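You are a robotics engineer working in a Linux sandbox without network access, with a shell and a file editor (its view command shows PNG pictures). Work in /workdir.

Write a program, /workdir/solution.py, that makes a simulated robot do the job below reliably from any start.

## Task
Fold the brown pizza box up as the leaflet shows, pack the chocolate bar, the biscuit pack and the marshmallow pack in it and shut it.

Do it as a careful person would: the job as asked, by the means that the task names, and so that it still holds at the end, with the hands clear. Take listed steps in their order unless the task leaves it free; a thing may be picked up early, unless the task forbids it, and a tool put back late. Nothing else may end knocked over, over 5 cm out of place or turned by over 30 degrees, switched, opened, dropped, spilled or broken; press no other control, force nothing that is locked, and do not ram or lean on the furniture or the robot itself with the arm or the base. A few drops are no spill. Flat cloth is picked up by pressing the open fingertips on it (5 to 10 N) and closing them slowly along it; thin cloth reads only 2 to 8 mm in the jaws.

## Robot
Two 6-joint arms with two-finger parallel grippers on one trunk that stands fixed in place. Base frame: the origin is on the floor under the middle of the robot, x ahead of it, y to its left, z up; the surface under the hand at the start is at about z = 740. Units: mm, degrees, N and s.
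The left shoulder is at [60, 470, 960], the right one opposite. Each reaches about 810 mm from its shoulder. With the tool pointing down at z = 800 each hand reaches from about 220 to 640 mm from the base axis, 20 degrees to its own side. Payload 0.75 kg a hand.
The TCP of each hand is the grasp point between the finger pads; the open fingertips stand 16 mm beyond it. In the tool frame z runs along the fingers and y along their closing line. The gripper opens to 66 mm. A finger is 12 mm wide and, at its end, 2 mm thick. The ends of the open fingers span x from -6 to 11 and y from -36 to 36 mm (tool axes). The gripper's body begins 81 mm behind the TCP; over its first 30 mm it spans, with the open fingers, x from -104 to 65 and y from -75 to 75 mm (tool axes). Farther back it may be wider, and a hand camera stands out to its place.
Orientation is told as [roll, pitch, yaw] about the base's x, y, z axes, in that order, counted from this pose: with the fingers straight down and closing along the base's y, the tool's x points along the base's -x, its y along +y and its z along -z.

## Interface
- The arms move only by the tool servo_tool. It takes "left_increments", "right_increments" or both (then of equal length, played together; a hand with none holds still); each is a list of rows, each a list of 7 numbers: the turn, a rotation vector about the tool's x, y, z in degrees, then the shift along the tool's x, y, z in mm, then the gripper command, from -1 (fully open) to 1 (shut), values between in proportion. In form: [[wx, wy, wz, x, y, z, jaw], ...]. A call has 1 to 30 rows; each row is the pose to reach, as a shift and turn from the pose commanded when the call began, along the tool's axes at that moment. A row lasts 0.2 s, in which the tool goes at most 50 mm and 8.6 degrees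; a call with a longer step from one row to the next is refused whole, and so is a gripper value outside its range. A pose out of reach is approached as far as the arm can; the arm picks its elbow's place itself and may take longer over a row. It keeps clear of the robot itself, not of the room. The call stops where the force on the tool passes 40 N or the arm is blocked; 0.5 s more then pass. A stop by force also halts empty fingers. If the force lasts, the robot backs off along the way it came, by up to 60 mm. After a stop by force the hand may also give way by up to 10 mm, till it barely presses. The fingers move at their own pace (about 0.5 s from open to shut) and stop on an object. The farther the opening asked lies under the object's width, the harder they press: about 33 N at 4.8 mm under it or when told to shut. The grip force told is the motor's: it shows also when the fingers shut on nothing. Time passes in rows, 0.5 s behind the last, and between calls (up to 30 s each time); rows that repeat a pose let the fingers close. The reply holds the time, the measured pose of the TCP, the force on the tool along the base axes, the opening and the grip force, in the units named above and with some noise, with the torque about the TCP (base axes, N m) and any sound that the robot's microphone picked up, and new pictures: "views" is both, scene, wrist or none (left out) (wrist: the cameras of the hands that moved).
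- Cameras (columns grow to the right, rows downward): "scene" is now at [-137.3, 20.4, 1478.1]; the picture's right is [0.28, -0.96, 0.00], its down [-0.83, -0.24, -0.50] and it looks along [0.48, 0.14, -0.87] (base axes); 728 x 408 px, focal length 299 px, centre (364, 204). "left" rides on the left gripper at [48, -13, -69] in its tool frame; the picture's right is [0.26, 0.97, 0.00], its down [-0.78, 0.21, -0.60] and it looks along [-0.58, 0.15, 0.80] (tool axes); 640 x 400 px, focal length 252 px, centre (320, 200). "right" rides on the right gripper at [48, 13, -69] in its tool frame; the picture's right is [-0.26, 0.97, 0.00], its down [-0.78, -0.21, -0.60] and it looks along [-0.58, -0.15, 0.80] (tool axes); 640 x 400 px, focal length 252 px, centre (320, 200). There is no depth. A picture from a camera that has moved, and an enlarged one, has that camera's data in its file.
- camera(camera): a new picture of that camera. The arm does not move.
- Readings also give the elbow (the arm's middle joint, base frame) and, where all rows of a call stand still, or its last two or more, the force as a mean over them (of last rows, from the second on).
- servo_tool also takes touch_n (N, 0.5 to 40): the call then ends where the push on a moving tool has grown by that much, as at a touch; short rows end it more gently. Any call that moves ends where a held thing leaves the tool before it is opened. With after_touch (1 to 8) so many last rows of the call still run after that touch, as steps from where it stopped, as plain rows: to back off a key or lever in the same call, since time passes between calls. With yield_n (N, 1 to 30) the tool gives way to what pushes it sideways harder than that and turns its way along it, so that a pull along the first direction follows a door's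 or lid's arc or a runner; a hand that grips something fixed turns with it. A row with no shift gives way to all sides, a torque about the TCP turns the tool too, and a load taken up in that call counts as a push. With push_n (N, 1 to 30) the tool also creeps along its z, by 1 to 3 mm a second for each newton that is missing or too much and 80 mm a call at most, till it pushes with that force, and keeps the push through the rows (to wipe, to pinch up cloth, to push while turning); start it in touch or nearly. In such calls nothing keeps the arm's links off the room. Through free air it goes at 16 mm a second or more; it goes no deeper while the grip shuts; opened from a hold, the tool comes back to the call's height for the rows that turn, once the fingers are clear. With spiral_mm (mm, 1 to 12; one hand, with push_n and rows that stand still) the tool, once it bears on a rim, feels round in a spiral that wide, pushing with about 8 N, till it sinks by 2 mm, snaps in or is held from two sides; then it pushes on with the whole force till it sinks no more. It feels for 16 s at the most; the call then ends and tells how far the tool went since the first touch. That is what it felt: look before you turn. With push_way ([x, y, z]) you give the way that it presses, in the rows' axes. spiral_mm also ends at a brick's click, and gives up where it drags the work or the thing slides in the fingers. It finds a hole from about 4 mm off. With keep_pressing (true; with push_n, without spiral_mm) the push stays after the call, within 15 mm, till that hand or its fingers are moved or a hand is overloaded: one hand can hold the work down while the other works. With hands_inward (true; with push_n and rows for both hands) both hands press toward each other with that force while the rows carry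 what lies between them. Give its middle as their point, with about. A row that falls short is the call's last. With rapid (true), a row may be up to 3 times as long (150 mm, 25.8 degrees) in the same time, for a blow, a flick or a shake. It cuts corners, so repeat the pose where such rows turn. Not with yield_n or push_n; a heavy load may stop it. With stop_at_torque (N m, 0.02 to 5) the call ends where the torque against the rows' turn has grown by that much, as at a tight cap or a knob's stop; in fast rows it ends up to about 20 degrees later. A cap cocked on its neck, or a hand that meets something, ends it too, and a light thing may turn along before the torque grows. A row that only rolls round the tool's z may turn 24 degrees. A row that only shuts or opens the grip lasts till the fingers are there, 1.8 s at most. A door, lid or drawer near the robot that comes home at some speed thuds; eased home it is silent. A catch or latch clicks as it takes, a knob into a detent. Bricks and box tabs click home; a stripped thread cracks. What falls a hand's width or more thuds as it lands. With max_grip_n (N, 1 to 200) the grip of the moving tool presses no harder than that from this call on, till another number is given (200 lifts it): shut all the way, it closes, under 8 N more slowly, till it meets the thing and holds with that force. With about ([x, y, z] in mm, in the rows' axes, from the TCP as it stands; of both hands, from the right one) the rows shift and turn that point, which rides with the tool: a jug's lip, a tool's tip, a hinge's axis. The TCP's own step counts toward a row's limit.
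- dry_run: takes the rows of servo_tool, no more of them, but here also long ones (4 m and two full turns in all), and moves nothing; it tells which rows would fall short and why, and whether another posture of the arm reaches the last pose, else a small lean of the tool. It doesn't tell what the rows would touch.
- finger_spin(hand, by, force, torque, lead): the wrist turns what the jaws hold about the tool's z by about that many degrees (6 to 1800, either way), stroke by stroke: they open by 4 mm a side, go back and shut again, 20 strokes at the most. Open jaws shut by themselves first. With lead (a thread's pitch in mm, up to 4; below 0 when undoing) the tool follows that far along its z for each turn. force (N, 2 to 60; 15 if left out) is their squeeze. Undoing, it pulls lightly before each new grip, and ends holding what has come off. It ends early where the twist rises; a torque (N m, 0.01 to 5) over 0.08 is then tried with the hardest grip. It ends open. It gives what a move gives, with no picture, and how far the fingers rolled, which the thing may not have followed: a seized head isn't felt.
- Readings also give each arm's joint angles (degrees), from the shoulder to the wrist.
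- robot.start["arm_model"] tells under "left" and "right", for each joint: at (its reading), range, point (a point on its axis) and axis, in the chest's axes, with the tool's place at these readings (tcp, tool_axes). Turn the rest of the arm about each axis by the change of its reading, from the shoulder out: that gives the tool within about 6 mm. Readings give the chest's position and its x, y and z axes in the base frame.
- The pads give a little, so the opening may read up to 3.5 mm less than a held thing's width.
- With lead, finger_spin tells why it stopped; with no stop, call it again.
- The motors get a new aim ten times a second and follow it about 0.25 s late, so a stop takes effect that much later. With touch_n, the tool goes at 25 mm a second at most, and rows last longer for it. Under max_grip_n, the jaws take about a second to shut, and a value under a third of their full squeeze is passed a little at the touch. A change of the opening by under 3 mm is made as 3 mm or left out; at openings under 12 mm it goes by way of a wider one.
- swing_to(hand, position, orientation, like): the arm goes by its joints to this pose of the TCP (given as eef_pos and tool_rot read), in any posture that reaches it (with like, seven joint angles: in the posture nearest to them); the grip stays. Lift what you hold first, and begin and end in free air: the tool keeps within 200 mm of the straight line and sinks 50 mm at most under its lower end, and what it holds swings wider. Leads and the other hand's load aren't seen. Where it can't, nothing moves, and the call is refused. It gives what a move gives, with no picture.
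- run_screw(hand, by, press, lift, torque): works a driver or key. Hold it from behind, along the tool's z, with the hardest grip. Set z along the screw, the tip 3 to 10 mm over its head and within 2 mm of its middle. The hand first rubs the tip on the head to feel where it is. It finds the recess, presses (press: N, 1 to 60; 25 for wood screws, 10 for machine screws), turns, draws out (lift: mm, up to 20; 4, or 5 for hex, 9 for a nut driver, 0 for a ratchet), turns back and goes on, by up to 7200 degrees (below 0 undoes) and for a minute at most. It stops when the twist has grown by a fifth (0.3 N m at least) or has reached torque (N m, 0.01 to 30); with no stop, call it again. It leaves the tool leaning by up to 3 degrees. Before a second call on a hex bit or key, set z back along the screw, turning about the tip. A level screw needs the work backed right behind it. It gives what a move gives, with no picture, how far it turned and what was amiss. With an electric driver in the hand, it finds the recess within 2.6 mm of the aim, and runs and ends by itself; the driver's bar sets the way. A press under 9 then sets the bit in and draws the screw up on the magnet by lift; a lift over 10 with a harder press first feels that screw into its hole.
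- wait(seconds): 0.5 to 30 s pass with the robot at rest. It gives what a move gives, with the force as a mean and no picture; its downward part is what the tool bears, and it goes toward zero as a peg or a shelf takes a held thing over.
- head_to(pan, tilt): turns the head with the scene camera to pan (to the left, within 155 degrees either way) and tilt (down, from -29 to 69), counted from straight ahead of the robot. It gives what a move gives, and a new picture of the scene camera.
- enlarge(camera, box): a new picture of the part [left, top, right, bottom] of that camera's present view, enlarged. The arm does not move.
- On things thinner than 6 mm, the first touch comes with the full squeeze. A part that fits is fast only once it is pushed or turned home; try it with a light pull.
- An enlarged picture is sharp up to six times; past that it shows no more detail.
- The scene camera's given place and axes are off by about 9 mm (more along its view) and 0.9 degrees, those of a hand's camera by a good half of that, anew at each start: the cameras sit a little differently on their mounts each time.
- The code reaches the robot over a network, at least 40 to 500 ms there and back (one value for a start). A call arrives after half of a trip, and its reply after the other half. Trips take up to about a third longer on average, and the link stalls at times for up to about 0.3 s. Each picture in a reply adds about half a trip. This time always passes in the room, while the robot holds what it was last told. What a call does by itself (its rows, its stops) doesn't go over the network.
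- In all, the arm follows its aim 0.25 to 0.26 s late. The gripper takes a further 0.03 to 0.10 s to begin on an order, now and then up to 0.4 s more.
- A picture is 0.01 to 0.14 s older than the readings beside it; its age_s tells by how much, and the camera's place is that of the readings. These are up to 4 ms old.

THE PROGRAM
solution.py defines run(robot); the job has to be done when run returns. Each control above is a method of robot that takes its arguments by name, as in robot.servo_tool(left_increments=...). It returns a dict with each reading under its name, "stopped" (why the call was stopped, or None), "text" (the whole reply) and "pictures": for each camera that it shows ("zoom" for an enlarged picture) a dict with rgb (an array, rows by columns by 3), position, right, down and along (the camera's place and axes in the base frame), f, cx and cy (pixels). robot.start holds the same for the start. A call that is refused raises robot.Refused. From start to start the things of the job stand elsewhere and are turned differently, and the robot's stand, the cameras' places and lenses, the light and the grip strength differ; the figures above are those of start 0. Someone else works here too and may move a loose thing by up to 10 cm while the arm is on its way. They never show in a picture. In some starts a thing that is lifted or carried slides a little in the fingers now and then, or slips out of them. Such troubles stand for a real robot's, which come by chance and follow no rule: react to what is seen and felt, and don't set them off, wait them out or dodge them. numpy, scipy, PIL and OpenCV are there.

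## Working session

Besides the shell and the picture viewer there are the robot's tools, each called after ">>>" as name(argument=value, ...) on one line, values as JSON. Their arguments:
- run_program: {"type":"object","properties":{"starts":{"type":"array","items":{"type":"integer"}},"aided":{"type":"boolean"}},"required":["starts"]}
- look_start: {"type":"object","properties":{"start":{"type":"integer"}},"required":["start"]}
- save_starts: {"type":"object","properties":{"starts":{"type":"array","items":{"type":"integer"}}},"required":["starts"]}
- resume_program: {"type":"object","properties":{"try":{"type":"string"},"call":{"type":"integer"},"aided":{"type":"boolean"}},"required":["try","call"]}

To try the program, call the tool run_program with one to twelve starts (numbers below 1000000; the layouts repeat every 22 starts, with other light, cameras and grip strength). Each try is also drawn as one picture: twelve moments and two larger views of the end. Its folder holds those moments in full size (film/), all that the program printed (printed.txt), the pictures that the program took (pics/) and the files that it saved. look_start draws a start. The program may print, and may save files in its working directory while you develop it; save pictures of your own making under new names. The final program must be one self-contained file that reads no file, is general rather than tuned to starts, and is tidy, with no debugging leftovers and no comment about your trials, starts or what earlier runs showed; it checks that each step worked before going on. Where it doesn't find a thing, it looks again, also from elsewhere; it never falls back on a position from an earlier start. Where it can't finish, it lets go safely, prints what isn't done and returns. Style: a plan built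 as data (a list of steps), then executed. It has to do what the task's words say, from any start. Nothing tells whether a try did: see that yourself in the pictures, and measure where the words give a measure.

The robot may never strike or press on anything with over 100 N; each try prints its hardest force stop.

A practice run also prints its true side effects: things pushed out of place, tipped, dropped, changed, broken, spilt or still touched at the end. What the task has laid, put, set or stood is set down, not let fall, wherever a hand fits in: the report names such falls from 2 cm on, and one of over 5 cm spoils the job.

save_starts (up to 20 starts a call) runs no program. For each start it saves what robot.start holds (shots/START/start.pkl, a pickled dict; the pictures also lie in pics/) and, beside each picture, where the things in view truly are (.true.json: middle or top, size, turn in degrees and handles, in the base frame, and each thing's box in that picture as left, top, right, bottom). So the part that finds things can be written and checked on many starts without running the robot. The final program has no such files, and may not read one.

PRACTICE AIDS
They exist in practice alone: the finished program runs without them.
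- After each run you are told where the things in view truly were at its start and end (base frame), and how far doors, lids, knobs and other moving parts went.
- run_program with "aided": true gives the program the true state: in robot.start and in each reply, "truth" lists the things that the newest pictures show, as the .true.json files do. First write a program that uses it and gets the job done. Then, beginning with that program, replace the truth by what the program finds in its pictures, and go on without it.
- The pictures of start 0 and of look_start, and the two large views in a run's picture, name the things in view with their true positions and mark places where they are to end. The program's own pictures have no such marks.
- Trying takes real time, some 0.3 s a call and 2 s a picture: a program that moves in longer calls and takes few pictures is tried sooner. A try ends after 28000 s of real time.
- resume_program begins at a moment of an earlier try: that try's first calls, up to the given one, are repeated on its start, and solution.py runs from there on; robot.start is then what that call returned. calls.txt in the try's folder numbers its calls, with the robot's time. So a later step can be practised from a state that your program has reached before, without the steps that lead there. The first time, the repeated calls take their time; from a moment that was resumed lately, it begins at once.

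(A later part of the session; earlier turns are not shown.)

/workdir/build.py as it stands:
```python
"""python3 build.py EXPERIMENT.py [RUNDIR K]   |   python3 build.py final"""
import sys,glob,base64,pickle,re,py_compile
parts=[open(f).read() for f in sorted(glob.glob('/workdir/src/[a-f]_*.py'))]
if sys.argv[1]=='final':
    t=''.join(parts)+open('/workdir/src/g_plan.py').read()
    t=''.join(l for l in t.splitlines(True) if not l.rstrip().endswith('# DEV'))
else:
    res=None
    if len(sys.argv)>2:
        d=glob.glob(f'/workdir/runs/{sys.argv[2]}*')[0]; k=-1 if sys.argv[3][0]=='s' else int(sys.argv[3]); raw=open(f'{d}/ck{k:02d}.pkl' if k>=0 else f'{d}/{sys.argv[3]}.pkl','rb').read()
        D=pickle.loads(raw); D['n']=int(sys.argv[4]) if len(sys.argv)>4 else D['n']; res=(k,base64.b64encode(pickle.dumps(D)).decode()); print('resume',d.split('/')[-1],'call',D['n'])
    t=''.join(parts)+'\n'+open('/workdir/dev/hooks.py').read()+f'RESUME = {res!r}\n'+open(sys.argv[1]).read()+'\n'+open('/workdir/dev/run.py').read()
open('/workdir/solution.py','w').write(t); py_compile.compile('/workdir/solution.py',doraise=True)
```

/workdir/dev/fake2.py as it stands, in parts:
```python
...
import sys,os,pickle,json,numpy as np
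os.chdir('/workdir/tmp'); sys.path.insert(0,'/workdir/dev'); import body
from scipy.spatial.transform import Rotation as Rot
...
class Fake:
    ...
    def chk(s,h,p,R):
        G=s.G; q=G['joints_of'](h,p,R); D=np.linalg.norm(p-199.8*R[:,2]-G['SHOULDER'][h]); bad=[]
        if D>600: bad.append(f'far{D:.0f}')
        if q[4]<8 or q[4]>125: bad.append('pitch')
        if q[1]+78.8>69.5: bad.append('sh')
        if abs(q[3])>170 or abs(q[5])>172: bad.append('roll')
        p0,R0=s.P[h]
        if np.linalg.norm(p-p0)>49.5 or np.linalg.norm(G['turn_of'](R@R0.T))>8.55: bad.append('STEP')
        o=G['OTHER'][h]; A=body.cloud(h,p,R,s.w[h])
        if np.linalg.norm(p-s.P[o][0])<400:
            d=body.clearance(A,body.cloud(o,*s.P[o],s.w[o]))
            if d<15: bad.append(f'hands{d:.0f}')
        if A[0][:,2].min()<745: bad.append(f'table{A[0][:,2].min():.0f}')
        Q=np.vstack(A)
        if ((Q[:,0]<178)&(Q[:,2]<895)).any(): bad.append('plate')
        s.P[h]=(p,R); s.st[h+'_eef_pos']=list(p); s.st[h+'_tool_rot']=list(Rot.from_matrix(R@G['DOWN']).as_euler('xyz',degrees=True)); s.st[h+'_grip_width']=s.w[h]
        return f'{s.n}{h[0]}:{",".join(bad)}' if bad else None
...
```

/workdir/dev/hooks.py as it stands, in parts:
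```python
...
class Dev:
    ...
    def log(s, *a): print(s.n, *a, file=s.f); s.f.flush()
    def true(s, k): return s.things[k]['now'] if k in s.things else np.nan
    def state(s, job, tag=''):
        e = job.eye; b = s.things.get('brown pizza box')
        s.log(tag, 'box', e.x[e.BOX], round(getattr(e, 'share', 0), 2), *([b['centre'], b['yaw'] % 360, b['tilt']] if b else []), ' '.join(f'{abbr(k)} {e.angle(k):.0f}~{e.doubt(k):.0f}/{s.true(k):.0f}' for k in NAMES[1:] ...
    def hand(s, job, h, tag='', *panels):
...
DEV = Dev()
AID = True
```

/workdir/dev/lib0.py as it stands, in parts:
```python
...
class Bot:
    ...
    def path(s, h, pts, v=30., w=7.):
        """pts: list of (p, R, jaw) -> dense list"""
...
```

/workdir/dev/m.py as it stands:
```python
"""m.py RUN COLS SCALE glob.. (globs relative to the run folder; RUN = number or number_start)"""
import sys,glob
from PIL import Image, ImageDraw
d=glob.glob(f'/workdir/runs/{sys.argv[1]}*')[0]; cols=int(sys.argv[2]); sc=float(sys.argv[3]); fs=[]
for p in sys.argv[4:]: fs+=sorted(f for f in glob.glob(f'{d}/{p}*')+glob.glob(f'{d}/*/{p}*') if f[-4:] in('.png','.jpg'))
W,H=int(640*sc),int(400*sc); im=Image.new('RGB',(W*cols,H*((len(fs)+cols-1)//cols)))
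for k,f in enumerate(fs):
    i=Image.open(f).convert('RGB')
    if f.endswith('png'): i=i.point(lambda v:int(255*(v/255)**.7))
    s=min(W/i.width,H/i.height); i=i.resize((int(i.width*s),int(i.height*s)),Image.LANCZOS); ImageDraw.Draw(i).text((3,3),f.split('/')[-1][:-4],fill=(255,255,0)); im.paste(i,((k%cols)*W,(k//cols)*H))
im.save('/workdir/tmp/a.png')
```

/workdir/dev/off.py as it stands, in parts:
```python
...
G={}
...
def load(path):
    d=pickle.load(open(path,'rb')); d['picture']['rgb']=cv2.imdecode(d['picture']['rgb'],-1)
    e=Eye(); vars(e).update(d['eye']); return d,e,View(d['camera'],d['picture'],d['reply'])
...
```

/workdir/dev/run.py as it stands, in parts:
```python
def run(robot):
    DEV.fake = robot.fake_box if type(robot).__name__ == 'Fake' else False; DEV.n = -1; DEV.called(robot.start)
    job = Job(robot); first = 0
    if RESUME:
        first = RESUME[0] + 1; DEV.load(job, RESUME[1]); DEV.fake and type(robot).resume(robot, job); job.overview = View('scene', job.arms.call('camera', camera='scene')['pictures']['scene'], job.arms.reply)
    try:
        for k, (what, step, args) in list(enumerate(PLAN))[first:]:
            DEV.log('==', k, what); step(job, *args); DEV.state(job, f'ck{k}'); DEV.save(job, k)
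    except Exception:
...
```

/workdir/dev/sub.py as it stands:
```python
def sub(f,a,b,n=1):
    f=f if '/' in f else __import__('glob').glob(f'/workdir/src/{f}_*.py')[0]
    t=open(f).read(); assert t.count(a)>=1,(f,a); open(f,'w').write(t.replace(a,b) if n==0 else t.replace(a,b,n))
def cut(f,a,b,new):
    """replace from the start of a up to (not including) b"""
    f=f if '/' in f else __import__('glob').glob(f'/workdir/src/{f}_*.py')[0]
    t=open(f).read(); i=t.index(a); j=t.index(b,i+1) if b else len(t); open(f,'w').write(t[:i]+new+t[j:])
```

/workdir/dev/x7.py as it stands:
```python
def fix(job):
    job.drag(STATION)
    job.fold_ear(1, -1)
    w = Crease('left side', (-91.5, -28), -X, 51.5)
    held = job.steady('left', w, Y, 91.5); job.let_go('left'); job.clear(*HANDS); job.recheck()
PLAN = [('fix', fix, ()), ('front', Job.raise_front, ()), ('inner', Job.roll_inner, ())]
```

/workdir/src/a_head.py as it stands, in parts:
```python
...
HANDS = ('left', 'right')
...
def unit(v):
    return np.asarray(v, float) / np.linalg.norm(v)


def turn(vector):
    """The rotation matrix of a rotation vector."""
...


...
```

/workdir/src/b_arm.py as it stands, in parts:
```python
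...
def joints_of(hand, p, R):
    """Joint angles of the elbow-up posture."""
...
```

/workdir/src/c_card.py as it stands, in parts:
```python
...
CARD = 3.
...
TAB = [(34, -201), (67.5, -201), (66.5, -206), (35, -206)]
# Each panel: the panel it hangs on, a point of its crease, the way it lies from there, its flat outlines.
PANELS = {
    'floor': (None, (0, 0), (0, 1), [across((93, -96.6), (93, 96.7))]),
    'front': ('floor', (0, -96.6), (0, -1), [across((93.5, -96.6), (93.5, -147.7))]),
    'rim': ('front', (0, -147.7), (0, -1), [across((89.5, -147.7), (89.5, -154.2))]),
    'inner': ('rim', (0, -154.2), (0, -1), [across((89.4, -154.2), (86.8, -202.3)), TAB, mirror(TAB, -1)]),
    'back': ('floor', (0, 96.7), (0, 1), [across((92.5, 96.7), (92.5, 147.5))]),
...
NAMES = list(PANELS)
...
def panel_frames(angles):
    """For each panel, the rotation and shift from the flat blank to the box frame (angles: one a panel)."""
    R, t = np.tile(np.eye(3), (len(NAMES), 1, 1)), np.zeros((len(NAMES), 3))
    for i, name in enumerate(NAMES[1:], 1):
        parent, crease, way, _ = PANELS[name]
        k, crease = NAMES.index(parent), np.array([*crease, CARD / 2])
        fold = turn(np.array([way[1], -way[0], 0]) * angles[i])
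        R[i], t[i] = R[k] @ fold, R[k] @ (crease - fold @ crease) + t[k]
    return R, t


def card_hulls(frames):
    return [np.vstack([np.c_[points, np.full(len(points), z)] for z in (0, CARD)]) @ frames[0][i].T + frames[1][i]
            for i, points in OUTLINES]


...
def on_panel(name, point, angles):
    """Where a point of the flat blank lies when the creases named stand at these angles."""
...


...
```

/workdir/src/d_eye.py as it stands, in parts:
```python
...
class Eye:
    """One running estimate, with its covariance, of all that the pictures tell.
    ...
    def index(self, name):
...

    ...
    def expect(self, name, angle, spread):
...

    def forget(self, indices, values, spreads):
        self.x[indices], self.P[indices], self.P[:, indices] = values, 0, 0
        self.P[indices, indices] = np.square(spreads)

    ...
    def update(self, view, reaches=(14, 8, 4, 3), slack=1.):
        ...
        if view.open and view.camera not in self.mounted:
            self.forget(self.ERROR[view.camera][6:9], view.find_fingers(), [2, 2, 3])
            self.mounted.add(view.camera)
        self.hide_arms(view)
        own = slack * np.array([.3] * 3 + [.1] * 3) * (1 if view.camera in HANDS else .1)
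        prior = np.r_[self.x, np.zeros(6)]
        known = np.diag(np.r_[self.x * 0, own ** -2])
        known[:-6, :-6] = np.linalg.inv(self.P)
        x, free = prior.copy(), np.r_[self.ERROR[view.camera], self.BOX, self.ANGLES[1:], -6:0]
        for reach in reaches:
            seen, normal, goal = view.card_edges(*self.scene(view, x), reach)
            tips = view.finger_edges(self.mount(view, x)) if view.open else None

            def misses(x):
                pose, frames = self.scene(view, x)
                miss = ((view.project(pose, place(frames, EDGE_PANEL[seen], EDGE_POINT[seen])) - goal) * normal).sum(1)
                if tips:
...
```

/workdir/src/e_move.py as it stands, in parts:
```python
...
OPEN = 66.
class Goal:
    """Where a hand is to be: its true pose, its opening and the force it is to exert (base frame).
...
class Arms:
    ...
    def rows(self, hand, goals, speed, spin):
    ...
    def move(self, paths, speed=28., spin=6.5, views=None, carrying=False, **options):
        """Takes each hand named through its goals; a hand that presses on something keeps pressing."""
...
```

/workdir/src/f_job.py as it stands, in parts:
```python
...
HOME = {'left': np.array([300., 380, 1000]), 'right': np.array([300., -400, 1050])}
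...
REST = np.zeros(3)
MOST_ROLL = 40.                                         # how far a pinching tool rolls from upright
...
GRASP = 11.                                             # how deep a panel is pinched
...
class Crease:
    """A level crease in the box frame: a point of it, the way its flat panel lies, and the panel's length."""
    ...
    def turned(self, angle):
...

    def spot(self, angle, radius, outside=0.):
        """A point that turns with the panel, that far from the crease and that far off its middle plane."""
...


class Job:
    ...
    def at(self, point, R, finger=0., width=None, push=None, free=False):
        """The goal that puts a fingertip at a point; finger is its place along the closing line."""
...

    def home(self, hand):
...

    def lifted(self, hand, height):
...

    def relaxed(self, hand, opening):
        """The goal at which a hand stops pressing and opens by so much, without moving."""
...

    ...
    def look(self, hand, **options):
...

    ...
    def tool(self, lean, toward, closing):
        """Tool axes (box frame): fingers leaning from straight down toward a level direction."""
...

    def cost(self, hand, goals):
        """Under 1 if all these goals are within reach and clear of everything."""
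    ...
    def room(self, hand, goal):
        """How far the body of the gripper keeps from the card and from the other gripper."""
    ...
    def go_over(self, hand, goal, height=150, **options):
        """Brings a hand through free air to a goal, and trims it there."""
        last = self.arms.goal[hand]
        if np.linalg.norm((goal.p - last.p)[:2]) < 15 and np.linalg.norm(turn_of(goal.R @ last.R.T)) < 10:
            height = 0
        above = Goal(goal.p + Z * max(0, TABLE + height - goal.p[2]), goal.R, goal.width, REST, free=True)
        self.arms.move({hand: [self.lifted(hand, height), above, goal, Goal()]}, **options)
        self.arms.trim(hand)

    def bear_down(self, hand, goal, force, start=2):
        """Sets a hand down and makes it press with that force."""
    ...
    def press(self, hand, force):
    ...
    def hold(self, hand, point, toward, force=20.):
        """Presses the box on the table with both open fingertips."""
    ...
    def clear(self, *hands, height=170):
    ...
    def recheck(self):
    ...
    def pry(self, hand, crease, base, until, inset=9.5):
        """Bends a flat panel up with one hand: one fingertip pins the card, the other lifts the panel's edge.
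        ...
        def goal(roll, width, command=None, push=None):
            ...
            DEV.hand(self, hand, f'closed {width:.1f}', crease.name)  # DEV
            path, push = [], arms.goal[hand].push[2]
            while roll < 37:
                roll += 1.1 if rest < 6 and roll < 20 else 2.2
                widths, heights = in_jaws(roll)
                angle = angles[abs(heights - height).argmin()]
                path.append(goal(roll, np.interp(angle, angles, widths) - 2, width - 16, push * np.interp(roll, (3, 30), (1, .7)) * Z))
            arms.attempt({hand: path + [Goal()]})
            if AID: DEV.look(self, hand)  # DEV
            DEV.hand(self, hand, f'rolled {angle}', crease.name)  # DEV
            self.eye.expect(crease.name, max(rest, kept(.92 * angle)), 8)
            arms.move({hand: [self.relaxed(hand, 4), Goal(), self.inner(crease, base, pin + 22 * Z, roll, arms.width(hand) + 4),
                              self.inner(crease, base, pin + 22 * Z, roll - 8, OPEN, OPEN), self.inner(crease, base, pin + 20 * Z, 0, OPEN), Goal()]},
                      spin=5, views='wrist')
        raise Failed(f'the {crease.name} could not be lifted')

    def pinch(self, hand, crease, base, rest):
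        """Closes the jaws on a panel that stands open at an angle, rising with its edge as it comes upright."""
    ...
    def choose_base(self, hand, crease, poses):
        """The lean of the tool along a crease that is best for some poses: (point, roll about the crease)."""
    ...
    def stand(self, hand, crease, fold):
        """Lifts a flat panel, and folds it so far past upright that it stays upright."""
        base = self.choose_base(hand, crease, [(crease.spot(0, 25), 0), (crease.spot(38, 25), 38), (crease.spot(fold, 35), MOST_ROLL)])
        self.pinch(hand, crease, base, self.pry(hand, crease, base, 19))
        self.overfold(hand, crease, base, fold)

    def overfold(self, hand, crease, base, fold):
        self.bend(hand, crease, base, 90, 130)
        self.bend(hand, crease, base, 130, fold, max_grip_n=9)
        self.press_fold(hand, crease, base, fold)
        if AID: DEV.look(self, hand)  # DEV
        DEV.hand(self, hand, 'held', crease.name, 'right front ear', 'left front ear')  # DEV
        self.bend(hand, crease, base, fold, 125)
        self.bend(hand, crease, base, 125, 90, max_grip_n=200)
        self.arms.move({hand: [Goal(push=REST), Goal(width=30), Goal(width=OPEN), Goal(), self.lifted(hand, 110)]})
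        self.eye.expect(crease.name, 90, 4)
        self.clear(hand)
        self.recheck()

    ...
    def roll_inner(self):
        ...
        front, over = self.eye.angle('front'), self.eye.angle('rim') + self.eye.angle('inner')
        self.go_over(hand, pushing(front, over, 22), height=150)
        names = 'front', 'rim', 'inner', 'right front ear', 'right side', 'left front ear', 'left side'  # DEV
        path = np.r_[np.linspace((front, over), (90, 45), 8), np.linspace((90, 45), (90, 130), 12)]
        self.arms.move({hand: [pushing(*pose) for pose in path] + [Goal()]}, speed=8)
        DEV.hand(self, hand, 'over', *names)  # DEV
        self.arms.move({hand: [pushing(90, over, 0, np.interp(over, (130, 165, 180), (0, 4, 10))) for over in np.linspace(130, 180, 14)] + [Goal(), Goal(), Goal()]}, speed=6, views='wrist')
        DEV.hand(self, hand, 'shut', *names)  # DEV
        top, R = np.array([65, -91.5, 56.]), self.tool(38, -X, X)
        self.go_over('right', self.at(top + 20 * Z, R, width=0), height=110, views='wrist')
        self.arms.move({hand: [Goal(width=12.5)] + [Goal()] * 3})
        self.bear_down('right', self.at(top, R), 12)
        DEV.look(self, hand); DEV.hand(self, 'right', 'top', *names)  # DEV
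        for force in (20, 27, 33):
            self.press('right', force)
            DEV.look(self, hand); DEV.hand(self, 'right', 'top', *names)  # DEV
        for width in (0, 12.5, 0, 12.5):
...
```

```bash
cd /workdir; sed -i "s/            if d<15: bad.append(f'hands{d:.0f}')/            if d<15: bad.append(f'hands{d:.0f}'); os.environ.get('V') and print(s.n,h,round(d),p.round(),R[:,0].round(1),s.P[o][0].round(),s.P[o][1][:,0].round(1))/" dev/fake2.py; V=1 python3 dev/fake2.py 14 | head -12
```

```text
5 right 10 [349. -74. 810.] [-0.9 -0.5 -0.1] [461.  37. 776.] [-1.  -0.  -0.2]
5 left 10 [461.  37. 776.] [-1.  -0.  -0.2] [349. -74. 810.] [-0.9 -0.5 -0.1]
5 right 3 [348. -67. 811.] [-0.8 -0.6 -0.1] [461.  37. 776.] [-1.  -0.  -0.2]
5 left 3 [461.  37. 776.] [-1.  -0.  -0.2] [348. -67. 811.] [-0.8 -0.6 -0.1]
5 right 6 [347. -59. 813.] [-0.8 -0.6 -0.1] [461.  37. 776.] [-1.  -0.  -0.2]
5 left 6 [461.  37. 776.] [-1.  -0.  -0.2] [347. -59. 813.] [-0.8 -0.6 -0.1]
5 right 3 [346. -51. 814.] [-0.7 -0.7 -0.1] [461.  37. 776.] [-1.  -0.  -0.2]
5 left 3 [461.  37. 776.] [-1.  -0.  -0.2] [346. -51. 814.] [-0.7 -0.7 -0.1]
5 right 2 [345. -43. 817.] [-0.6 -0.8 -0.1] [461.  37. 776.] [-1.  -0.  -0.2]
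6 left 2 [461.  37. 776.] [-1.  -0.  -0.2] [345. -43. 817.] [-0.6 -0.8 -0.1]
6 right 6 [344. -34. 819.] [-0.5 -0.8 -0.1] [461.  37. 776.] [-1.  -0.  -0.2]
6 left 6 [461.  37. 776.] [-1.  -0.  -0.2] [344. -34. 819.] [-0.5 -0.8 -0.1]
```

```bash
cd /workdir; cat > /tmp/ed.py <<'E'
import sys; sys.path.insert(0,'/workdir/dev')
from sub import *
sub('f','''        self.arms.move({hand: [self.lifted(hand, height), above, goal, Goal()]}, **options)
''','''        routes = [[self.lifted(hand, height), Goal(above.p + back * unit(HOME[hand] - above.p), goal.R, goal.width, REST, free=True), above]
                  for back in (0, 80, 160)]
        route = max(routes, key=lambda route: min(8, *[self.room(hand, row) for row in self.arms.rows(hand, route, 30, 12)[1:]]))
        self.arms.move({hand: route + [goal, Goal()]}, **options)
''')
E
python3 /tmp/ed.py; python3 build.py dev/x7.py 054 1; python3 dev/fake2.py 14
```

```text
resume 054_start14 call 210
start 14 calls 20 pics 12 s 36  
```

>>> resume_program(try="054_start14", call=210, aided=true)

```text
start 14: the program ran to its end; ended at 579 s after 26 calls; force stops 0; side effects: none; picture: runs/057_start14/film.png
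truly, at the start (base frame, mm): brown pizza box middle [388.0, -53.0, 741.0], turned -176.0 degrees; chocolate bar middle [351.0, 333.0, 748.0], turned -100.0 degrees; brown pizza box inside top [388.0, -54.0, 743.0], turned -176.0 degrees; biscuit pack middle [461.0, 275.0, 751.0], turned -115.0 degrees; marshmallow pack middle [577.0, 292.0, 751.0], turned 71.0 degrees; brown pizza box right side middle [271.0, -61.0, 741.0], turned to 0.0 degrees (shut 90.0, open 0.0); brown pizza box right back ear middle [280.0, -183.0, 741.0], turned to 0.0 degrees (shut 90.0, open 0.0); brown pizza box right front ear middle [262.0, 61.0, 741.0], turned to -0.0 degrees (shut 90.0, open 0.0); brown pizza box front wall middle [379.0, 69.0, 741.0], turned to -0.0 degrees (shut 90.0, open 0.0); brown pizza box back wall middle [397.0, -174.0, 741.0], turned to -0.0 degrees (shut 90.0, open 0.0); brown pizza box wall top middle [376.0, 98.0, 741.0], turned to -0.0 degrees (shut 90.0, open 0.0); brown pizza box inner wall middle [374.0, 127.0, 741.0], turned to 0.0 degrees (shut 90.0, open 0.0); brown pizza box left side middle [505.0, -44.0, 741.0], turned to 0.0 degrees (shut 90.0, open 0.0); brown pizza box right lid wing middle [299.0, -303.0, 741.0], turned to 0.0 degrees (shut 90.0, open 0.0); brown pizza box left back ear middle [514.0, -165.0, 741.0], turned to 0.0 degrees (shut 90.0, open 0.0); brown pizza box left front ear middle [495.0, 78.0, 741.0], turned to -0.0 degrees (shut 90.0, open 0.0)
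truly, at the end (base frame, mm): brown pizza box middle [397.0, -53.0, 742.0], turned -180.0 degrees; chocolate bar middle [351.0, 333.0, 748.0], turned -100.0 degrees; brown pizza box inside top [397.0, -55.0, 743.0], turned -180.0 degrees; biscuit pack middle [461.0, 275.0, 751.0], turned -115.0 degrees; marshmallow pack middle [577.0, 292.0, 751.0], turned 71.0 degrees; brown pizza box lid flap middle [399.0, -405.0, 742.0], turned to 0.2 degrees (shut 90.0, open 0.0); brown pizza box right lid wing middle [291.0, -296.0, 742.0], turned to 0.3 degrees (shut 90.0, open 0.0); brown pizza box lid middle [398.0, -292.0, 741.0], turned to 0.0 degrees (shut 90.0, open 0.0); brown pizza box right back ear middle [334.0, -149.0, 767.0], turned to 84.0 degrees (shut 90.0, open 0.0); brown pizza box left lid wing middle [505.0, -295.0, 742.0], turned to 0.4 degrees (shut 90.0, open 0.0); brown pizza box back wall middle [397.0, -175.0, 742.0], turned to -0.0 degrees (shut 90.0, open 0.0); brown pizza box left back ear middle [460.0, -147.0, 767.0], turned to 87.0 degrees (shut 90.0, open 0.0); brown pizza box wall top middle [397.0, 41.0, 792.0], turned to 90.8 degrees (shut 90.0, open 0.0); brown pizza box front wall middle [397.0, 44.0, 767.0], turned to 89.4 degrees (shut 90.0, open 0.0); brown pizza box inner wall middle [397.0, 37.0, 767.0], turned to 88.4 degrees (shut 90.0, open 0.0); brown pizza box right side middle [306.0, -53.0, 767.0], turned to 90.2 degrees (shut 90.0, open 0.0)
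truly, parts that move: brown pizza box right side turns from 90 (shut) to 0 (open) degrees: 0 at the start, 0 to 90.2 on the way, 90.2 at the end; brown pizza box right back ear turns from 90 (shut) to 0 (open) degrees: 0 at the start, 0 to 84.1 on the way, 84 at the end; brown pizza box right front ear turns from 90 (shut) to 0 (open) degrees: -0 at the start, -0 to 90 on the way, 89.7 at the end; brown pizza box front wall turns from 90 (shut) to 0 (open) degrees: -0 at the start, -0 to 90.6 on the way, 89.4 at the end; brown pizza box back wall turns from 90 (shut) to 0 (open) degrees: -0 at the start, -0.7 to 0.3 on the way, -0 at the end; brown pizza box wall top turns from 90 (shut) to 0 (open) degrees: -0 at the start, -0 to 91.8 on the way, 90.8 at the end; brown pizza box inner wall turns from 90 (shut) to 0 (open) degrees: 0 at the start, 0 to 122.4 on the way, 88.4 at the end; brown pizza box left side turns from 90 (shut) to 0 (open) degrees: 0 at the start, 0 to 90.2 on the way, 90.2 at the end
```

```bash
cd /workdir; ./L 057 170 | grep -v base; ls runs/057*/pics | grep png | tail -12 | tr '\n' ' '
```

```text
211 == 2 inner
213 over l [-55 -65 36] [-54 -99 13] F [-2 2 3] w 41.0 g 1.8 front 85.0 rim 11.3 inner 121.7 rfe 86.4 rs 89.2 lfe 89.3 ls 89.4
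214 shut l [-53 -87 20] [-53 -95 20] F [0 0 -1] w 8.1 g 31.7 front 90.6 rim 57.7 inner 121.7 rfe 86.4 rs 89.2 lfe 90.0 ls 90.2
220 top r [64 -92 56] [64 -92 56] F [0 0 10] w 0.0 g 23.9 front 90.4 rim 51.4 inner 121.5 rfe 89.9 rs 90.2 lfe 89.9 ls 90.2
223 top r [64 -90 54] [64 -90 54] F [-2 -4 19] w 0.0 g 24.0 front 90.5 rim 68.6 inner 106.5 rfe 90.0 rs 90.2 lfe 90.0 ls 90.2
225 top r [64 -90 54] [64 -90 54] F [-3 -5 28] w 0.0 g 23.5 front 90.4 rim 68.8 inner 106.3 rfe 90.0 rs 90.2 lfe 90.0 ls 90.2
228 top r [64 -90 54] [64 -90 54] F [-3 -4 35] w 0.0 g 23.5 front 90.1 rim 69.5 inner 105.7 rfe 89.7 rs 90.2 lfe 89.7 ls 90.2
229 w 0 l [-53 -89 18] [-53 -97 18] F [-1 2 2] w 8.2 g 31.8 front 90.4 rim 70.2 inner 109.9 rfe 89.7 rs 90.2 lfe 89.9 ls 90.2
229 r [64 -90 54] [64 -90 54] F [-1 -2 34] w 0.0 g 24.0
230 HEARD ['heard: click, click']
230 w 12.5 l [-53 -87 18] [-53 -99 18] F [0 0 0] w 12.2 g 0.1 front 90.5 rim 89.2 inner 91.2 rfe 89.7 rs 90.2 lfe 90.1 ls 90.2
230 r [64 -89 52] [64 -89 52] F [-4 -4 29] w 0.0 g 23.8
231 w 0 l [-53 -89 18] [-53 -98 18] F [2 -3 0] w 8.5 g 31.8 front 90.4 rim 90.1 inner 90.5 rfe 89.7 rs 90.2 lfe 89.9 ls 90.2
231 r [64 -89 52] [64 -89 52] F [-2 -3 32] w 0.0 g 23.4
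232 w 12.5 l [-53 -87 18] [-53 -100 18] F [0 0 0] w 12.3 g 0.0 front 90.5 rim 91.8 inner 88.7 rfe 89.7 rs 90.2 lfe 90.1 ls 90.2
232 r [64 -89 52] [64 -89 52] F [-2 -3 32] w 0.0 g 24.5
236 ck2 box [398.7 -57.6 180. ] 0.89 [397.0, -53.0, 742.0] 180.0 0 front 89~0/89 rim 91~0/91 inner 88~0/88 rs 90~0/90 rfe 90~0/90 rbe 84~0/84 ls 90~0/90 lfe 90~0/90 lbe 8
273_left.png 275_left.png 278_left.png 279_left.png 279_right.png 280_left.png 280_right.png 281_left.png 281_right.png 282_left.png 282_right.png 287_zoom.png 
```

```bash
cd /workdir
cat > /tmp/ed.py <<'E'
import sys; sys.path.insert(0,'/workdir/dev')
from sub import *
cut('f','''        top, R = np.array([65, -91.5, 56.])''',None,'''        self.lock_tabs()

    def lock_tabs(self):
        """Presses on the rim and eases the squeeze on the walls, till the tabs are heard to click."""
        arms, top, R = self.arms, np.array([65, -91.5, 56.]), self.tool(38, -X, X)
        self.go_over('right', self.at(top + 20 * Z, R, width=0), height=110)
        self.bear_down('right', self.at(top, R), 20)
        for force in (25, 29, 32, 34):
            self.press('right', force)
            arms.move({'left': [Goal(width=0)] + [Goal()] * 4 + [Goal(width=12.5)] + [Goal()] * 5})
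            DEV.hand(self, 'right', 'top', 'front', 'rim', 'inner')  # DEV
            if 'click' in arms.reply['text']:
                break
        arms.move({'right': [self.relaxed('right', 0), self.lifted('right', 110)]})
        arms.move({'left': [self.relaxed('left', 0), Goal(width=OPEN), Goal(), Goal(), self.lifted('left', 110)]})
        self.clear(*HANDS)
        for name in ('front', 'rim', 'inner', 'right side', 'left side', 'right front ear', 'left front ear'):
            self.eye.expect(name, 90, 1)
        self.recheck()

    def raise_back(self):
        """Lifts the lid by its flap and draws it taut, which stands the back wall up. Then lays the lid down again,
        so that the tray rocks up off the table, and folds the flap."""
        arms, hand, crease = self.arms, 'right', Crease('flap', (0, 331), Y, 41.7)
        self.hold('left', np.array([0, 25, CARD]), Y, 24)
        base = self.choose_base(hand, crease, [(crease.spot(0, 25), 0), (crease.spot(38, 25), 38), (crease.spot(160, 30), MOST_ROLL),
                                               (np.array([0, 40, 260]), 0)])
        self.pinch(hand, crease, base, self.pry(hand, crease, base, 19))

        def carried(floor, back, lid, flap, pull):
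            point = on_panel('flap', (0, 331 + crease.length - GRASP, CARD / 2), dict(floor=floor, back=back, lid=lid, flap=flap))
            return self.at(point, crease.turned(back + lid + flap - floor - 90) @ base, push=pull * crease.turned(back + lid - floor) @ Y)

        def arc(*poses):
            return [carried(*pose) for a, b in zip(poses, poses[1:]) for pose in np.linspace(a, b, 7)[1:]]
        upright, eased = (0, 91, 14, -10, 11), (0, 52, 0, 35, 0)
        arms.move({hand: arc((0, 0, 0, 70, 0), (0, 40, 6, 40, 5), upright) + [Goal()] * 20}, speed=22, views='both')
        DEV.hand(self, hand, 'up', 'back', 'lid', 'flap'); DEV.hand(self, 'left')  # DEV
        arms.move({hand: arc(upright, eased)}, speed=22)
        self.clear('left')
        arms.move({hand: arc(eased, (50, 50, 0, 90, 0)) + [Goal()]}, speed=22, views='both')
        DEV.hand(self, hand, 'down', 'back', 'lid', 'flap')  # DEV
        self.eye.expect_together(('floor', 'back'), 48, 8)
        self.overfold(hand, crease, base, 165)

    def stand_wing(self, name, sign):
        self.stand('right', Crease(name, (87.3 * sign, 257), sign * X, 43.2), 165)
''')
sub('f',"if AID: DEV.look(self, hand)  # DEV","DEV.look(self, hand)  # DEV",0)
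sub('c',"'floor': (None, (0, 0), (0, 1),","'floor': (None, (0, 96.7), (0, -1),")
cut('c','''    R, t = np.tile(np.eye(3)''','''def card_hulls''','''    R, t = {None: np.eye(3)}, {None: np.zeros(3)}
    for (name, (parent, crease, way, _)), angle in zip(PANELS.items(), angles):
        crease, fold = np.array([*crease, CARD / 2]), turn(np.array([way[1], -way[0], 0]) * angle)
        R[name], t[name] = R[parent] @ fold, R[parent] @ (crease - fold @ crease) + t[parent]
    return np.array([R[name] for name in NAMES]), np.array([t[name] for name in NAMES])


''')
sub('c',"its flat outlines.\n","its flat outlines.\n# The floor's angle is how far the tray is rocked up about the back wall's crease.\n")
sub('d',"self.BOX, self.ANGLES[1:], -6:0]","self.BOX, self.ANGLES, -6:0]")
sub('d','''    def forget(self''','''    def expect_together(self, names, angle, spread):
        """Expects some angles to be alike."""
        indices = [self.index(name) for name in names]
        self.forget(indices, angle, .2)
        self.P[np.ix_(indices, indices)] += spread ** 2

    def forget(self''')
sub('dev/hooks.py','AID = True','AID = False')
sub('dev/hooks.py',"def true(s, k): return s.things[k]['now']","def true(s, k): return s.things['brown pizza box']['tilt'] if k == 'floor' and s.things else s.things[k]['now']")
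sub('dev/hooks.py',"for k in NAMES[1:] if abs(e.angle(k)) > 1 or abs(s.true(k)) > 1))","for k in NAMES if (abs(e.angle(k)) > 1 or abs(s.true(k)) > 1) and not abs(e.angle(k) - 90) + abs(s.true(k) - 90) < 3))")
sub('f',"DEV.hand(self, hand, 'held', crease.name, 'right front ear', 'left front ear')","DEV.hand(self, hand, 'held', crease.name)")
E
python3 /tmp/ed.py
cat > dev/x7.py <<'E'
PLAN = [('fix', None, ()), ('front', Job.raise_front, ()), ('inner', Job.roll_inner, ()), ('back', Job.raise_back, ()), ('near wing', Job.stand_wing, ('right wing', 1)), ('far wing', Job.stand_wing, ('left wing', -1))]
E
grep -n "fake" src/f_job.py | head; python3 build.py dev/x7.py 057 2; python3 dev/fake2.py 14; tail -3 tmp/log.txt | cut -c1-200; grep hold tmp/log.txt | head -2
```

```text
92:        if DEV.fake: return np.zeros(200, int)  # DEV
118:        if DEV.fake: return self.eye.forget(Eye.BOX, DEV.fake, [1, 1, 1])  # DEV
178:            if abs(lack) < 2.5 or DEV.fake: break  # DEV
resume 057_start14 call 236
start 14 calls 119 pics 42 s 177 97r:roll 99r:roll 102r:roll 104r:roll 106r:roll 115r:roll 6
350 bent 125 r [-68 257  27] [-70 257  28] F [0 0 0] w 2 g 10 lw 0.4
352 bent 90 r [-86 257  34] [-88 257  34] F [0 0 0] w 2 g 10 lw 0.4
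355 ck5 box [398.7 -57.6 180. ] 0.89 [397.0, -53.0, 742.0] 180.0 0 floor 48~8/0 inner 88~0/88 back 48~8/-0 flap 90~4/0 rbe 84~0/84 rw 90~4/0 lbe 87~0/87 lw 90~4/0
237 hold [ 0.   0.5 -0.9] [0.  0.9 0.5] 9.217855540516496
239 hold l [-33  25   3] [33 25  3] F [0 0 0] w 66.0 g 10
```

```bash
cd /workdir; cat > /tmp/s.py <<'E'
import sys,itertools; sys.path.insert(0,'/workdir/dev')
from off import *
class R0: start=pickle.load(open('/workdir/shots/14/start.pkl','rb'))
G['DEV'].fake=True
job=Job(R0); job.eye.x[Eye.BOX]=(399,-57,180); job.arms.goal['left']=job.home('left')
job.eye.expect_together(('floor','back'),48,8)
for k in ('front','rim','inner','right side','left side','right front ear','left front ear','right back ear','left back ear','flap'): job.eye.x[job.eye.index(k)]=90
for sign in (1,-1):
  c=Crease('w',(87.3*sign,257),sign*X,43.2); poses=[(c.spot(0, 25), 0), (c.spot(38, 25), 38), (c.spot(165, 35), 40)]
  for lean in (-30,-15,0,15,30,45):
    for s in (1,-1):
        R=job.tool(lean,np.cross(Z,c.out),s*c.out); gs=[job.at(p,c.turned(r)@R) for p,r in poses]
        print(sign,lean,s,round(job.cost('right',gs),2),*[np.int32(joints_of('right',g.p,g.R)) for g in gs])
E
python3 /tmp/s.py
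```

```text
1 -30 1 1.77 [  14  -59  134   77   29 -149] [  9 -44 107  39  66 -99] [  7 -37  92  36  74 -93]
1 -30 -1 2.15 [ 13 -59 134  77  29  29] [  8 -44 107  38  66  80] [  7 -37  93  36  73  85]
1 -15 1 0.89 [  26  -62  130   42   20 -103] [ 16 -44 102  27  68 -86] [ 14 -36  87  24  76 -83]
1 -15 -1 0.89 [ 25 -62 131  43  20  74] [ 16 -44 102  26  67  93] [ 14 -37  87  24  76  95]
1 0 1 0.69 [ 34 -61 125   0  25 -55] [ 23 -43  97  14  72 -75] [ 20 -35  82  13  81 -76]
1 0 -1 0.7 [ 34 -61 126   0  25 124] [ 22 -43  98  14  71 103] [ 19 -35  83  12  80 103]
1 15 1 0.5 [ 42 -57 119 -17  39 -33] [ 29 -40  92   4  78 -67] [ 26 -32  77   2  86 -70]
1 15 -1 0.72 [ 41 -57 119 -17  39 146] [ 29 -41  93   3  78 111] [ 25 -32  78   1  86 109]
1 30 1 1.79 [ 48 -49 110 -23  55 -23] [ 36 -36  87  -4  85 -61] [ 32 -28  72  -7  93 -66]
1 30 -1 0.87 [ 48 -50 111 -23  55 156] [ 35 -36  87  -5  85 118] [ 31 -28  73  -7  93 113]
1 45 1 2.31 [ 53 -40 101 -26  70 -18] [ 42 -30  82 -12  93 -57] [ 38 -23  68 -16 100 -63]
1 45 -1 1.34 [ 53 -41 101 -26  70 161] [ 42 -31  82 -13  93 122] [ 37 -24  69 -16 100 116]
-1 -30 1 1.08 [ 29 -27  62 -27  73 131] [  37  -38   92  -66   51 -170] [  43  -41  103  -70   52 -157]
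-1 -30 -1 1.79 [ 29 -27  61 -26  73 -48] [ 38 -38  91 -66  52   9] [ 43 -40 102 -70  52  22]
-1 -15 1 0.96 [ 24 -34  70 -15  60 122] [  32  -45  103  -79   33 -162] [  38  -47  114  -90   35 -144]
-1 -15 -1 0.5 [ 24 -33  70 -15  60 -56] [ 33 -44 102 -78  33  17] [ 38 -47 113 -89  36  35]
-1 0 1 1.01 [ 18 -37  76   0  51 108] [  26  -48  109 -110   16 -137] [  31  -50  120 -126   24 -115]
-1 0 -1 1.0 [ 19 -37  75   0  51 -70] [  26  -48  108 -108   17   40] [  32  -50  120 -125   24   63]
-1 15 1 1.49 [ 13 -38  80  20  46  89] [ 18 -49 112 166  14 -62] [ 22 -51 124 179  25 -72]
-1 15 -1 1.48 [ 13 -38  79  20  46 -89] [ 19 -49 112 168  13 116] [  23  -51  124 -178   25  106]
-1 30 1 2.15 [  6 -37  82  41  48  67] [  9 -46 112 124  29 -30] [ 11 -48 124 140  37 -47]
-1 30 -1 1.93 [   7  -37   82   41   48 -111] [  9 -46 112 124  29 149] [ 12 -48 124 141  36 132]
-1 45 1 2.53 [  0 -33  82  57  56  50] [  1 -40 107 106  46 -21] [  1 -41 119 116  50 -36]
-1 45 -1 2.53 [   1  -33   82   57   56 -128] [  1 -40 108 106  46 158] [  2 -42 120 117  50 143]
```

```bash
cd /workdir; sed -i 's/(87.3 \* sign, 257)/(87.3 * sign, 272)/' src/f_job.py; python3 build.py dev/x7.py 057 2; python3 dev/fake2.py 14
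```

```text
resume 057_start14 call 236
start 14 calls 119 pics 42 s 177 97r:roll 99r:roll 102r:roll 104r:roll 106r:roll 115r:roll 6
```

```bash
cd /workdir; sed -i "s/if abs(q\[3\])>170 or abs(q\[5\])>172: bad.append('roll')/if abs(q[3])>170 or abs(q[5])>172: bad.append(f'roll{q[3]:.0f},{q[4]:.0f},{q[5]:.0f}')/" dev/fake2.py; python3 dev/fake2.py 14; grep -n "^3[23]" tmp/log.txt | cut -c1-90 | head -12; python3 - <<'E'
import pickle
m=pickle.load(open('/workdir/shots/14/start.pkl','rb'))['arm_model']['right']
print([ (j.get('range')) for j in (m['joints'] if 'joints' in m else m)] if not isinstance(m,dict) or 'joints' in m else m)
E
```

```text
start 14 calls 119 pics 42 s 177 97r:roll-72,18,-177 99r:roll-74,19,-175 102r:roll-71,18,-178 104r:roll-72,19,-177 106r:roll-74,19,-173 115r:roll-71,19,-176 6
44:331 seat 2.5 -20 r [-78 272   3] [-144  272    6] F [0 0 0] w 66.0 g 10 lw 0.4
45:332 closed 52.5 r [-83 272   3] [-123  272    5] F [0 0 0] w 40.53857255876667 g 10 lw 
46:334 rolled 42.0 r [-82 272   6] [-111  272   29] F [0 0 0] w 36.53857255876667 g 10 lw 
47:335 rest 15 r [-78 272  23] [-144  272   23] F [0 0 0] w 66.0 g 10 lw 0.4
48:336 seat 0.0 -21 r [-78 272   3] [-144  272    3] F [0 0 0] w 66.0 g 10 lw 0.4
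49:337 closed 51.7 r [-83 272   3] [-122  272    3] F [0 0 0] w 39.67231479675966 g 10 lw 
50:339 rolled 60.0 r [-82 272   6] [-110  272   28] F [0 0 0] w 35.67231479675966 g 10 lw 
{'at': [61.69, 24.13, 0.0, 78.41, 0.18, 78.48, 61.36], 'range': [[-175.0, 175.0], [-104.0, 70.0], [0.0, 0.0], [2.0, 178.0], [-175.0, 175.0], [-105.0, 126.0], [-175.0, 175.0]], 'point': [[60.0, -470.0, -48.0], [60.0, -470.0, 0.0], [60.0, -470.0, 0.0], [143.9, -314.2, 249.4], [236.5, -142.3, 206.0], [282.8, -56.4, 184.3], [281.7, -57.9, 79.6]], 'axis': [[0.0, 0.0, 1.0], [-0.8804, 0.4743, 0.0], [0.0, 0.0, 0.0], [-0.8804, 0.4743, 0.0], [0.463, 0.8594, -0.217], [-0.8801, 0.4749, 0.003], [-0.0111, -0.0142, -0.9998]], 'slides': [False, False, False, False, False, False, False], 'tcp': [280.7, -59.2, -15.4], 'tool_axes': [[-0.9999, -0.0042, 0.0104], [-0.0044, 0.9999, -0.0141], [-0.0103, -0.0142, -0.9998]]}
```

```bash
cd /workdir; cat > /tmp/ed.py <<'E'
import sys; sys.path.insert(0,'/workdir/dev')
from sub import *
sub('f',"[(crease.spot(0, 25), 0), (crease.spot(38, 25), 38), (crease.spot(fold, 35), MOST_ROLL)])\n","[(crease.spot(roll, 25), roll) for roll in (0, 20, 29, 38)] + [(crease.spot(fold, 35), MOST_ROLL)])\n        DEV.log('base', base[:, 2], base[:, 0])  # DEV\n")
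E
python3 /tmp/ed.py; python3 build.py dev/x7.py 057 2; python3 dev/fake2.py 14; grep base tmp/log.txt
```

```text
resume 057_start14 call 236
start 14 calls 119 pics 42 s 175  
281 base [ 0.   0.2 -1. ] [-0.   1.   0.2]
318 base [ 0.   0.2 -1. ] [-0.   1.   0.2]
```

>>> resume_program(try="057_start14", call=236, aided=true)

```text
start 14: the program ran to its end; ended at 833 s after 110 calls; force stops 0; side effects: none; picture: runs/058_start14/film.png
truly, at the start (base frame, mm): brown pizza box middle [388.0, -53.0, 741.0], turned -176.0 degrees; chocolate bar middle [351.0, 333.0, 748.0], turned -100.0 degrees; brown pizza box inside top [388.0, -54.0, 743.0], turned -176.0 degrees; biscuit pack middle [461.0, 275.0, 751.0], turned -115.0 degrees; marshmallow pack middle [577.0, 292.0, 751.0], turned 71.0 degrees; brown pizza box right side middle [271.0, -61.0, 741.0], turned to 0.0 degrees (shut 90.0, open 0.0); brown pizza box right back ear middle [280.0, -183.0, 741.0], turned to 0.0 degrees (shut 90.0, open 0.0); brown pizza box right front ear middle [262.0, 61.0, 741.0], turned to -0.0 degrees (shut 90.0, open 0.0); brown pizza box front wall middle [379.0, 69.0, 741.0], turned to -0.0 degrees (shut 90.0, open 0.0); brown pizza box back wall middle [397.0, -174.0, 741.0], turned to -0.0 degrees (shut 90.0, open 0.0); brown pizza box wall top middle [376.0, 98.0, 741.0], turned to -0.0 degrees (shut 90.0, open 0.0); brown pizza box inner wall middle [374.0, 127.0, 741.0], turned to 0.0 degrees (shut 90.0, open 0.0); brown pizza box left side middle [505.0, -44.0, 741.0], turned to 0.0 degrees (shut 90.0, open 0.0); brown pizza box right lid wing middle [299.0, -303.0, 741.0], turned to 0.0 degrees (shut 90.0, open 0.0); brown pizza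 box left back ear middle [514.0, -165.0, 741.0], turned to 0.0 degrees (shut 90.0, open 0.0); brown pizza box left front ear middle [495.0, 78.0, 741.0], turned to -0.0 degrees (shut 90.0, open 0.0)
truly, at the end (base frame, mm): brown pizza box middle [389.0, -80.0, 742.0], turned 180.0 degrees; chocolate bar middle [351.0, 333.0, 748.0], turned -100.0 degrees; brown pizza box inside top [389.0, -82.0, 743.0], turned 180.0 degrees; biscuit pack middle [461.0, 275.0, 751.0], turned -115.0 degrees; marshmallow pack middle [577.0, 292.0, 751.0], turned 71.0 degrees; brown pizza box lid flap middle [387.0, -387.0, 847.0], turned to 89.2 degrees (shut 90.0, open 0.0); brown pizza box right lid wing middle [300.0, -304.0, 814.0], turned to 88.8 degrees (shut 90.0, open 0.0); brown pizza box lid middle [387.0, -309.0, 794.0], turned to -2.9 degrees (shut 90.0, open 0.0); brown pizza box left lid wing middle [480.0, -306.0, 814.0], turned to 73.2 degrees (shut 90.0, open 0.0); brown pizza box right back ear middle [325.0, -176.0, 767.0], turned to 83.5 degrees (shut 90.0, open 0.0); brown pizza box back wall middle [388.0, -200.0, 752.0], turned to 23.7 degrees (shut 90.0, open 0.0); brown pizza box left back ear middle [451.0, -176.0, 767.0], turned to 86.2 degrees (shut 90.0, open 0.0); brown pizza box right side middle [297.0, -79.0, 767.0], turned to 89.5 degrees (shut 90.0, open 0.0); brown pizza box wall top middle [390.0, 14.0, 792.0], turned to 90.6 degrees (shut 90.0, open 0.0); brown pizza box front wall middle [390.0, 17.0, 767.0], turned to 89.4 degrees (shut 90.0, open 0.0); brown pizza box inner wall middle [390.0, 10.0, 767.0], turned to 88.6 degrees (shut 90.0, open 0.0)
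truly, parts that move: brown pizza box right side turns from 90 (shut) to 0 (open) degrees: 0 at the start, 0 to 90.2 on the way, 89.5 at the end; brown pizza box right back ear turns from 90 (shut) to 0 (open) degrees: 0 at the start, 0 to 90.1 on the way, 83.5 at the end; brown pizza box right front ear turns from 90 (shut) to 0 (open) degrees: -0 at the start, -0 to -0 on the way, -0 at the end; brown pizza box front wall turns from 90 (shut) to 0 (open) degrees: -0 at the start, -0 to 90.6 on the way, 89.4 at the end; brown pizza box back wall turns from 90 (shut) to 0 (open) degrees: -0 at the start, -0.7 to 90.5 on the way, 23.7 at the end; brown pizza box wall top turns from 90 (shut) to 0 (open) degrees: -0 at the start, -0 to 91.8 on the way, 90.6 at the end; brown pizza box inner wall turns from 90 (shut) to 0 (open) degrees: 0 at the start, 0 to 122.4 on the way, 88.6 at the end; brown pizza box left side turns from 90 (shut) to 0 (open) degrees: 0 at the start, 0 to 90.2 on the way, 90.2 at the end
```

```bash
cd /workdir; ./L 058 200; ls runs/058*/ | grep fit | tr '\n' ' '
```

```text
237 == 3 back
237 hold [0. 0.5 -0.9] [0. 0.9 0.5] 9.217855540516496
241 hold l [-32 24 2] [34 24 1] F [-6 9 25] w 65.9 g 0.1
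242 rest 0 r [3 384 17] [2 318 19] F [0 0 0] w 65.8 g 0.1 flap 0.2
248 seat -1.1 -31 r [1 384 0] [1 318 2] F [0 0 20] w 65.9 g 0.2 flap 0.2
249 closed 51.2 r [1 372 1] [1 318 2] F [0 0 23] w 53.6 g 9.6 flap 0.2
251 rolled 48.0 r [-1 346 24] [0 318 3] F [1 -2 10] w 35.0 g 0.1 flap 0.7
252 rest 17 r [1 387 22] [2 321 23] F [-3 -1 -3] w 65.8 g 0.1 flap 0.7
254 seat 0.0 -29 r [1 385 2] [0 320 2] F [0 0 19] w 65.8 g 0.2 flap 0.7
255 closed 49.9 r [1 374 2] [0 320 2] F [-2 0 18] w 54.5 g 12.1 flap 1.4
257 rolled 62.0 r [0 362 30] [-1 327 4] F [3 6 16] w 43.6 g 6.7 flap 40.8
258 rest 21 r [-4 383 23] [-3 317 24] F [-3 0 -1] w 66.0 g 0.2 flap 18.4
259 pinched r [0 330 31] [0 328 31] F [0 1 -2] w 2.0 g 31.5 flap 88.5
261 up r [1 48 259] [1 46 259] F [8 11 -16] w 2.0 g 32.1 back 90.5 lid 13.1 flap -7.1
261 l [-33 24 2] [33 23 1] F [0 1 27] w 66.0 g 0.0
265 down r [-1 329 32] [-1 327 32] F [0 0 2] w 2.0 g 31.6 back 28.6 lid -0.0 flap 88.9
267 bent 130 r [-1 310 25] [-1 309 24] F [1 2 3] w 1.8 g 32.5 flap 129.5
269 bent 165 r [-2 301 9] [-2 294 3] F [1 1 17] w 9.0 g 11.6 flap 164.7
270 excess -1.8 r [-2 301 9] [-2 294 3] F [1 1 17] w 9.0 g 11.6 flap 164.7
272 held r [-2 301 9] [-2 294 3] F [0 0 13] w 9.1 g 9.2 flap 164.6
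274 bent 125 r [-1 312 25] [-1 309 24] F [-1 -2 4] w 2.6 g 6.8 flap 127.2
276 bent 90 r [-1 330 31] [-1 328 31] F [-1 0 2] w 1.8 g 31.9 flap 90.4
279 ck3 box [398.7 -49.3 178.7] 0.19 [397.0, -81.0, 741.0] 179.0 0 floor 36~1/0 inner 88~0/88 back 36~1/36 lid -0~0/-2 flap 90~4/79 rbe 84~0/85 lbe 87~0/87
279 == 4 near wing
279 base [0. 0.2 -1. ] [-0. 1. 0.2]
280 rest 0 r [73 273 22] [139 275 22] F [0 0 2] w 65.8 g 0.0 rw 0.3
287 seat -1.7 -45 r [78 272 1] [144 272 -1] F [1 0 19] w 66.0 g 0.5 rw 0.3
288 closed 52.8 r [78 272 1] [128 272 -1] F [-3 -1 24] w 49.5 g 8.9 rw 0.3
290 rolled 48.0 r [79 273 2] [116 272 30] F [7 3 27] w 45.8 g 9.3 rw 45.8
291 rest 16 r [84 254 23] [150 253 23] F [-3 -2 -2] w 65.7 g 0.1 rw 19.1
294 seat 0.0 -38 r [77 272 1] [143 272 1] F [0 0 20] w 65.8 g 0.5 rw 19.1
295 closed 51.4 r [79 272 1] [129 272 1] F [0 -1 18] w 50.7 g 12.5 rw 20.3
297 rolled 61.0 r [84 272 3] [116 272 27] F [9 3 22] w 40.6 g 10.8 rw 65.0
298 rest 28 r [78 273 23] [144 272 23] F [-2 -1 -3] w 65.7 g 0.0 rw 31.1
299 pinched r [86 272 33] [88 272 33] F [1 0 1] w 2.0 g 32.1 rw 85.8
301 bent 130 r [68 272 22] [69 272 23] F [2 0 0] w 2.0 g 32.3 rw 127.0
303 bent 165 r [50 272 3] [58 272 9] F [2 1 17] w 9.8 g 10.9 rw 158.2
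304 excess -2.3 r [50 272 3] [58 272 9] F [2 1 17] w 9.8 g 10.9 rw 158.2
306 held r [50 272 3] [58 272 9] F [0 0 16] w 9.8 g 11.2 rw 158.2
308 bent 125 r [69 272 22] [71 272 23] F [-5 -1 -2] w 2.5 g 7.9 rw 123.7
310 bent 90 r [87 273 32] [89 273 32] F [-2 -1 -2] w 1.8 g 31.8 rw 88.8
313 ck4 box [401.2 -46.9 180.3] 0.17 [401.0, -77.0, 742.0] 181.0 0 floor 35~1/0 inner 88~0/89 back 35~1/26 lid -0~0/-3 rbe 84~0/84 lbe 87~0/86
313 == 5 far wing
313 base [0. 0.2 -1. ] [-0. 1. 0.2]
314 rest 0 r [-135 277 23] [-69 274 23] F [0 0 2] w 65.8 g 0.1 lw 0.8
320 seat -1.8 -37 r [-142 273 -1] [-76 272 1] F [-7 -2 22] w 65.7 g 0.1 lw 0.8
321 closed 52.8 r [-122 272 -1] [-76 272 1] F [-2 -1 25] w 46.1 g 6.6 lw 0.8
323 rolled 48.0 r [-105 272 24] [-76 272 3] F [2 0 15] w 36.1 g 0.0 lw 4.8
324 rest 16 r [-152 271 25] [-86 272 25] F [6 2 2] w 66.0 g 0.1 lw 4.8
327 seat 0.0 -38 r [-142 274 1] [-76 273 1] F [-3 0 20] w 65.1 g 0.1 lw 4.8
328 closed 51.5 r [-125 274 0] [-77 273 1] F [-6 -1 24] w 48.1 g 11.8 lw 4.8
330 rolled 61.0 r [-109 275 27] [-77 274 3] F [-2 0 13] w 39.6 g 10.5 lw 39.4
331 rest 25 r [-153 269 24] [-88 271 24] F [5 2 0] w 65.7 g 0.0 lw 15.1
332 pinched r [-90 272 34] [-86 272 34] F [-7 -3 -1] w 4.4 g 31.6 lw 65.4
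334 bent 130 r [-75 271 39] [-71 271 36] F [4 2 19] w 5.6 g 31.9 lw 92.7
336 bent 165 r [-50 276 5] [-47 276 3] F [-1 1 9] w 3.6 g 6.7 lw 125.3
337 excess -5.8 r [-50 276 5] [-47 276 3] F [-1 1 9] w 3.6 g 6.7 lw 125.3
339 held r [-50 276 6] [-48 276 3] F [0 0 9] w 3.6 g 6.2 lw 124.9
341 bent 125 r [-67 275 25] [-65 275 23] F [0 0 0] w 3.2 g 8.5 lw 115.0
343 bent 90 r [-87 272 36] [-85 272 36] F [5 1 0] w 1.8 g 31.6 lw 83.8
346 ck5 box [392.9 -49.4 179.5] 0.16 [389.0, -80.0, 742.0] 180.0 0 floor 36~1/0 inner 88~0/89 back 36~1/24 lid -0~0/-3 rbe 84~0/84 lbe 87~0/86 lw 90~3/73
fit242_right.jpg fit252_right.jpg fit258_right.jpg fit279_scene.jpg fit280_right.jpg fit291_right.jpg fit298_right.jpg fit313_scene.jpg fit314_right.jpg fit324_right.jpg fit331_right.jpg fit346_scene.jpg 
```

```bash
cd /workdir; python3 dev/m.py 058 3 0.9 fit242 fit252 fit258 fit279 fit291 fit324 fit331 fit346 
```

```text
(no output)
```

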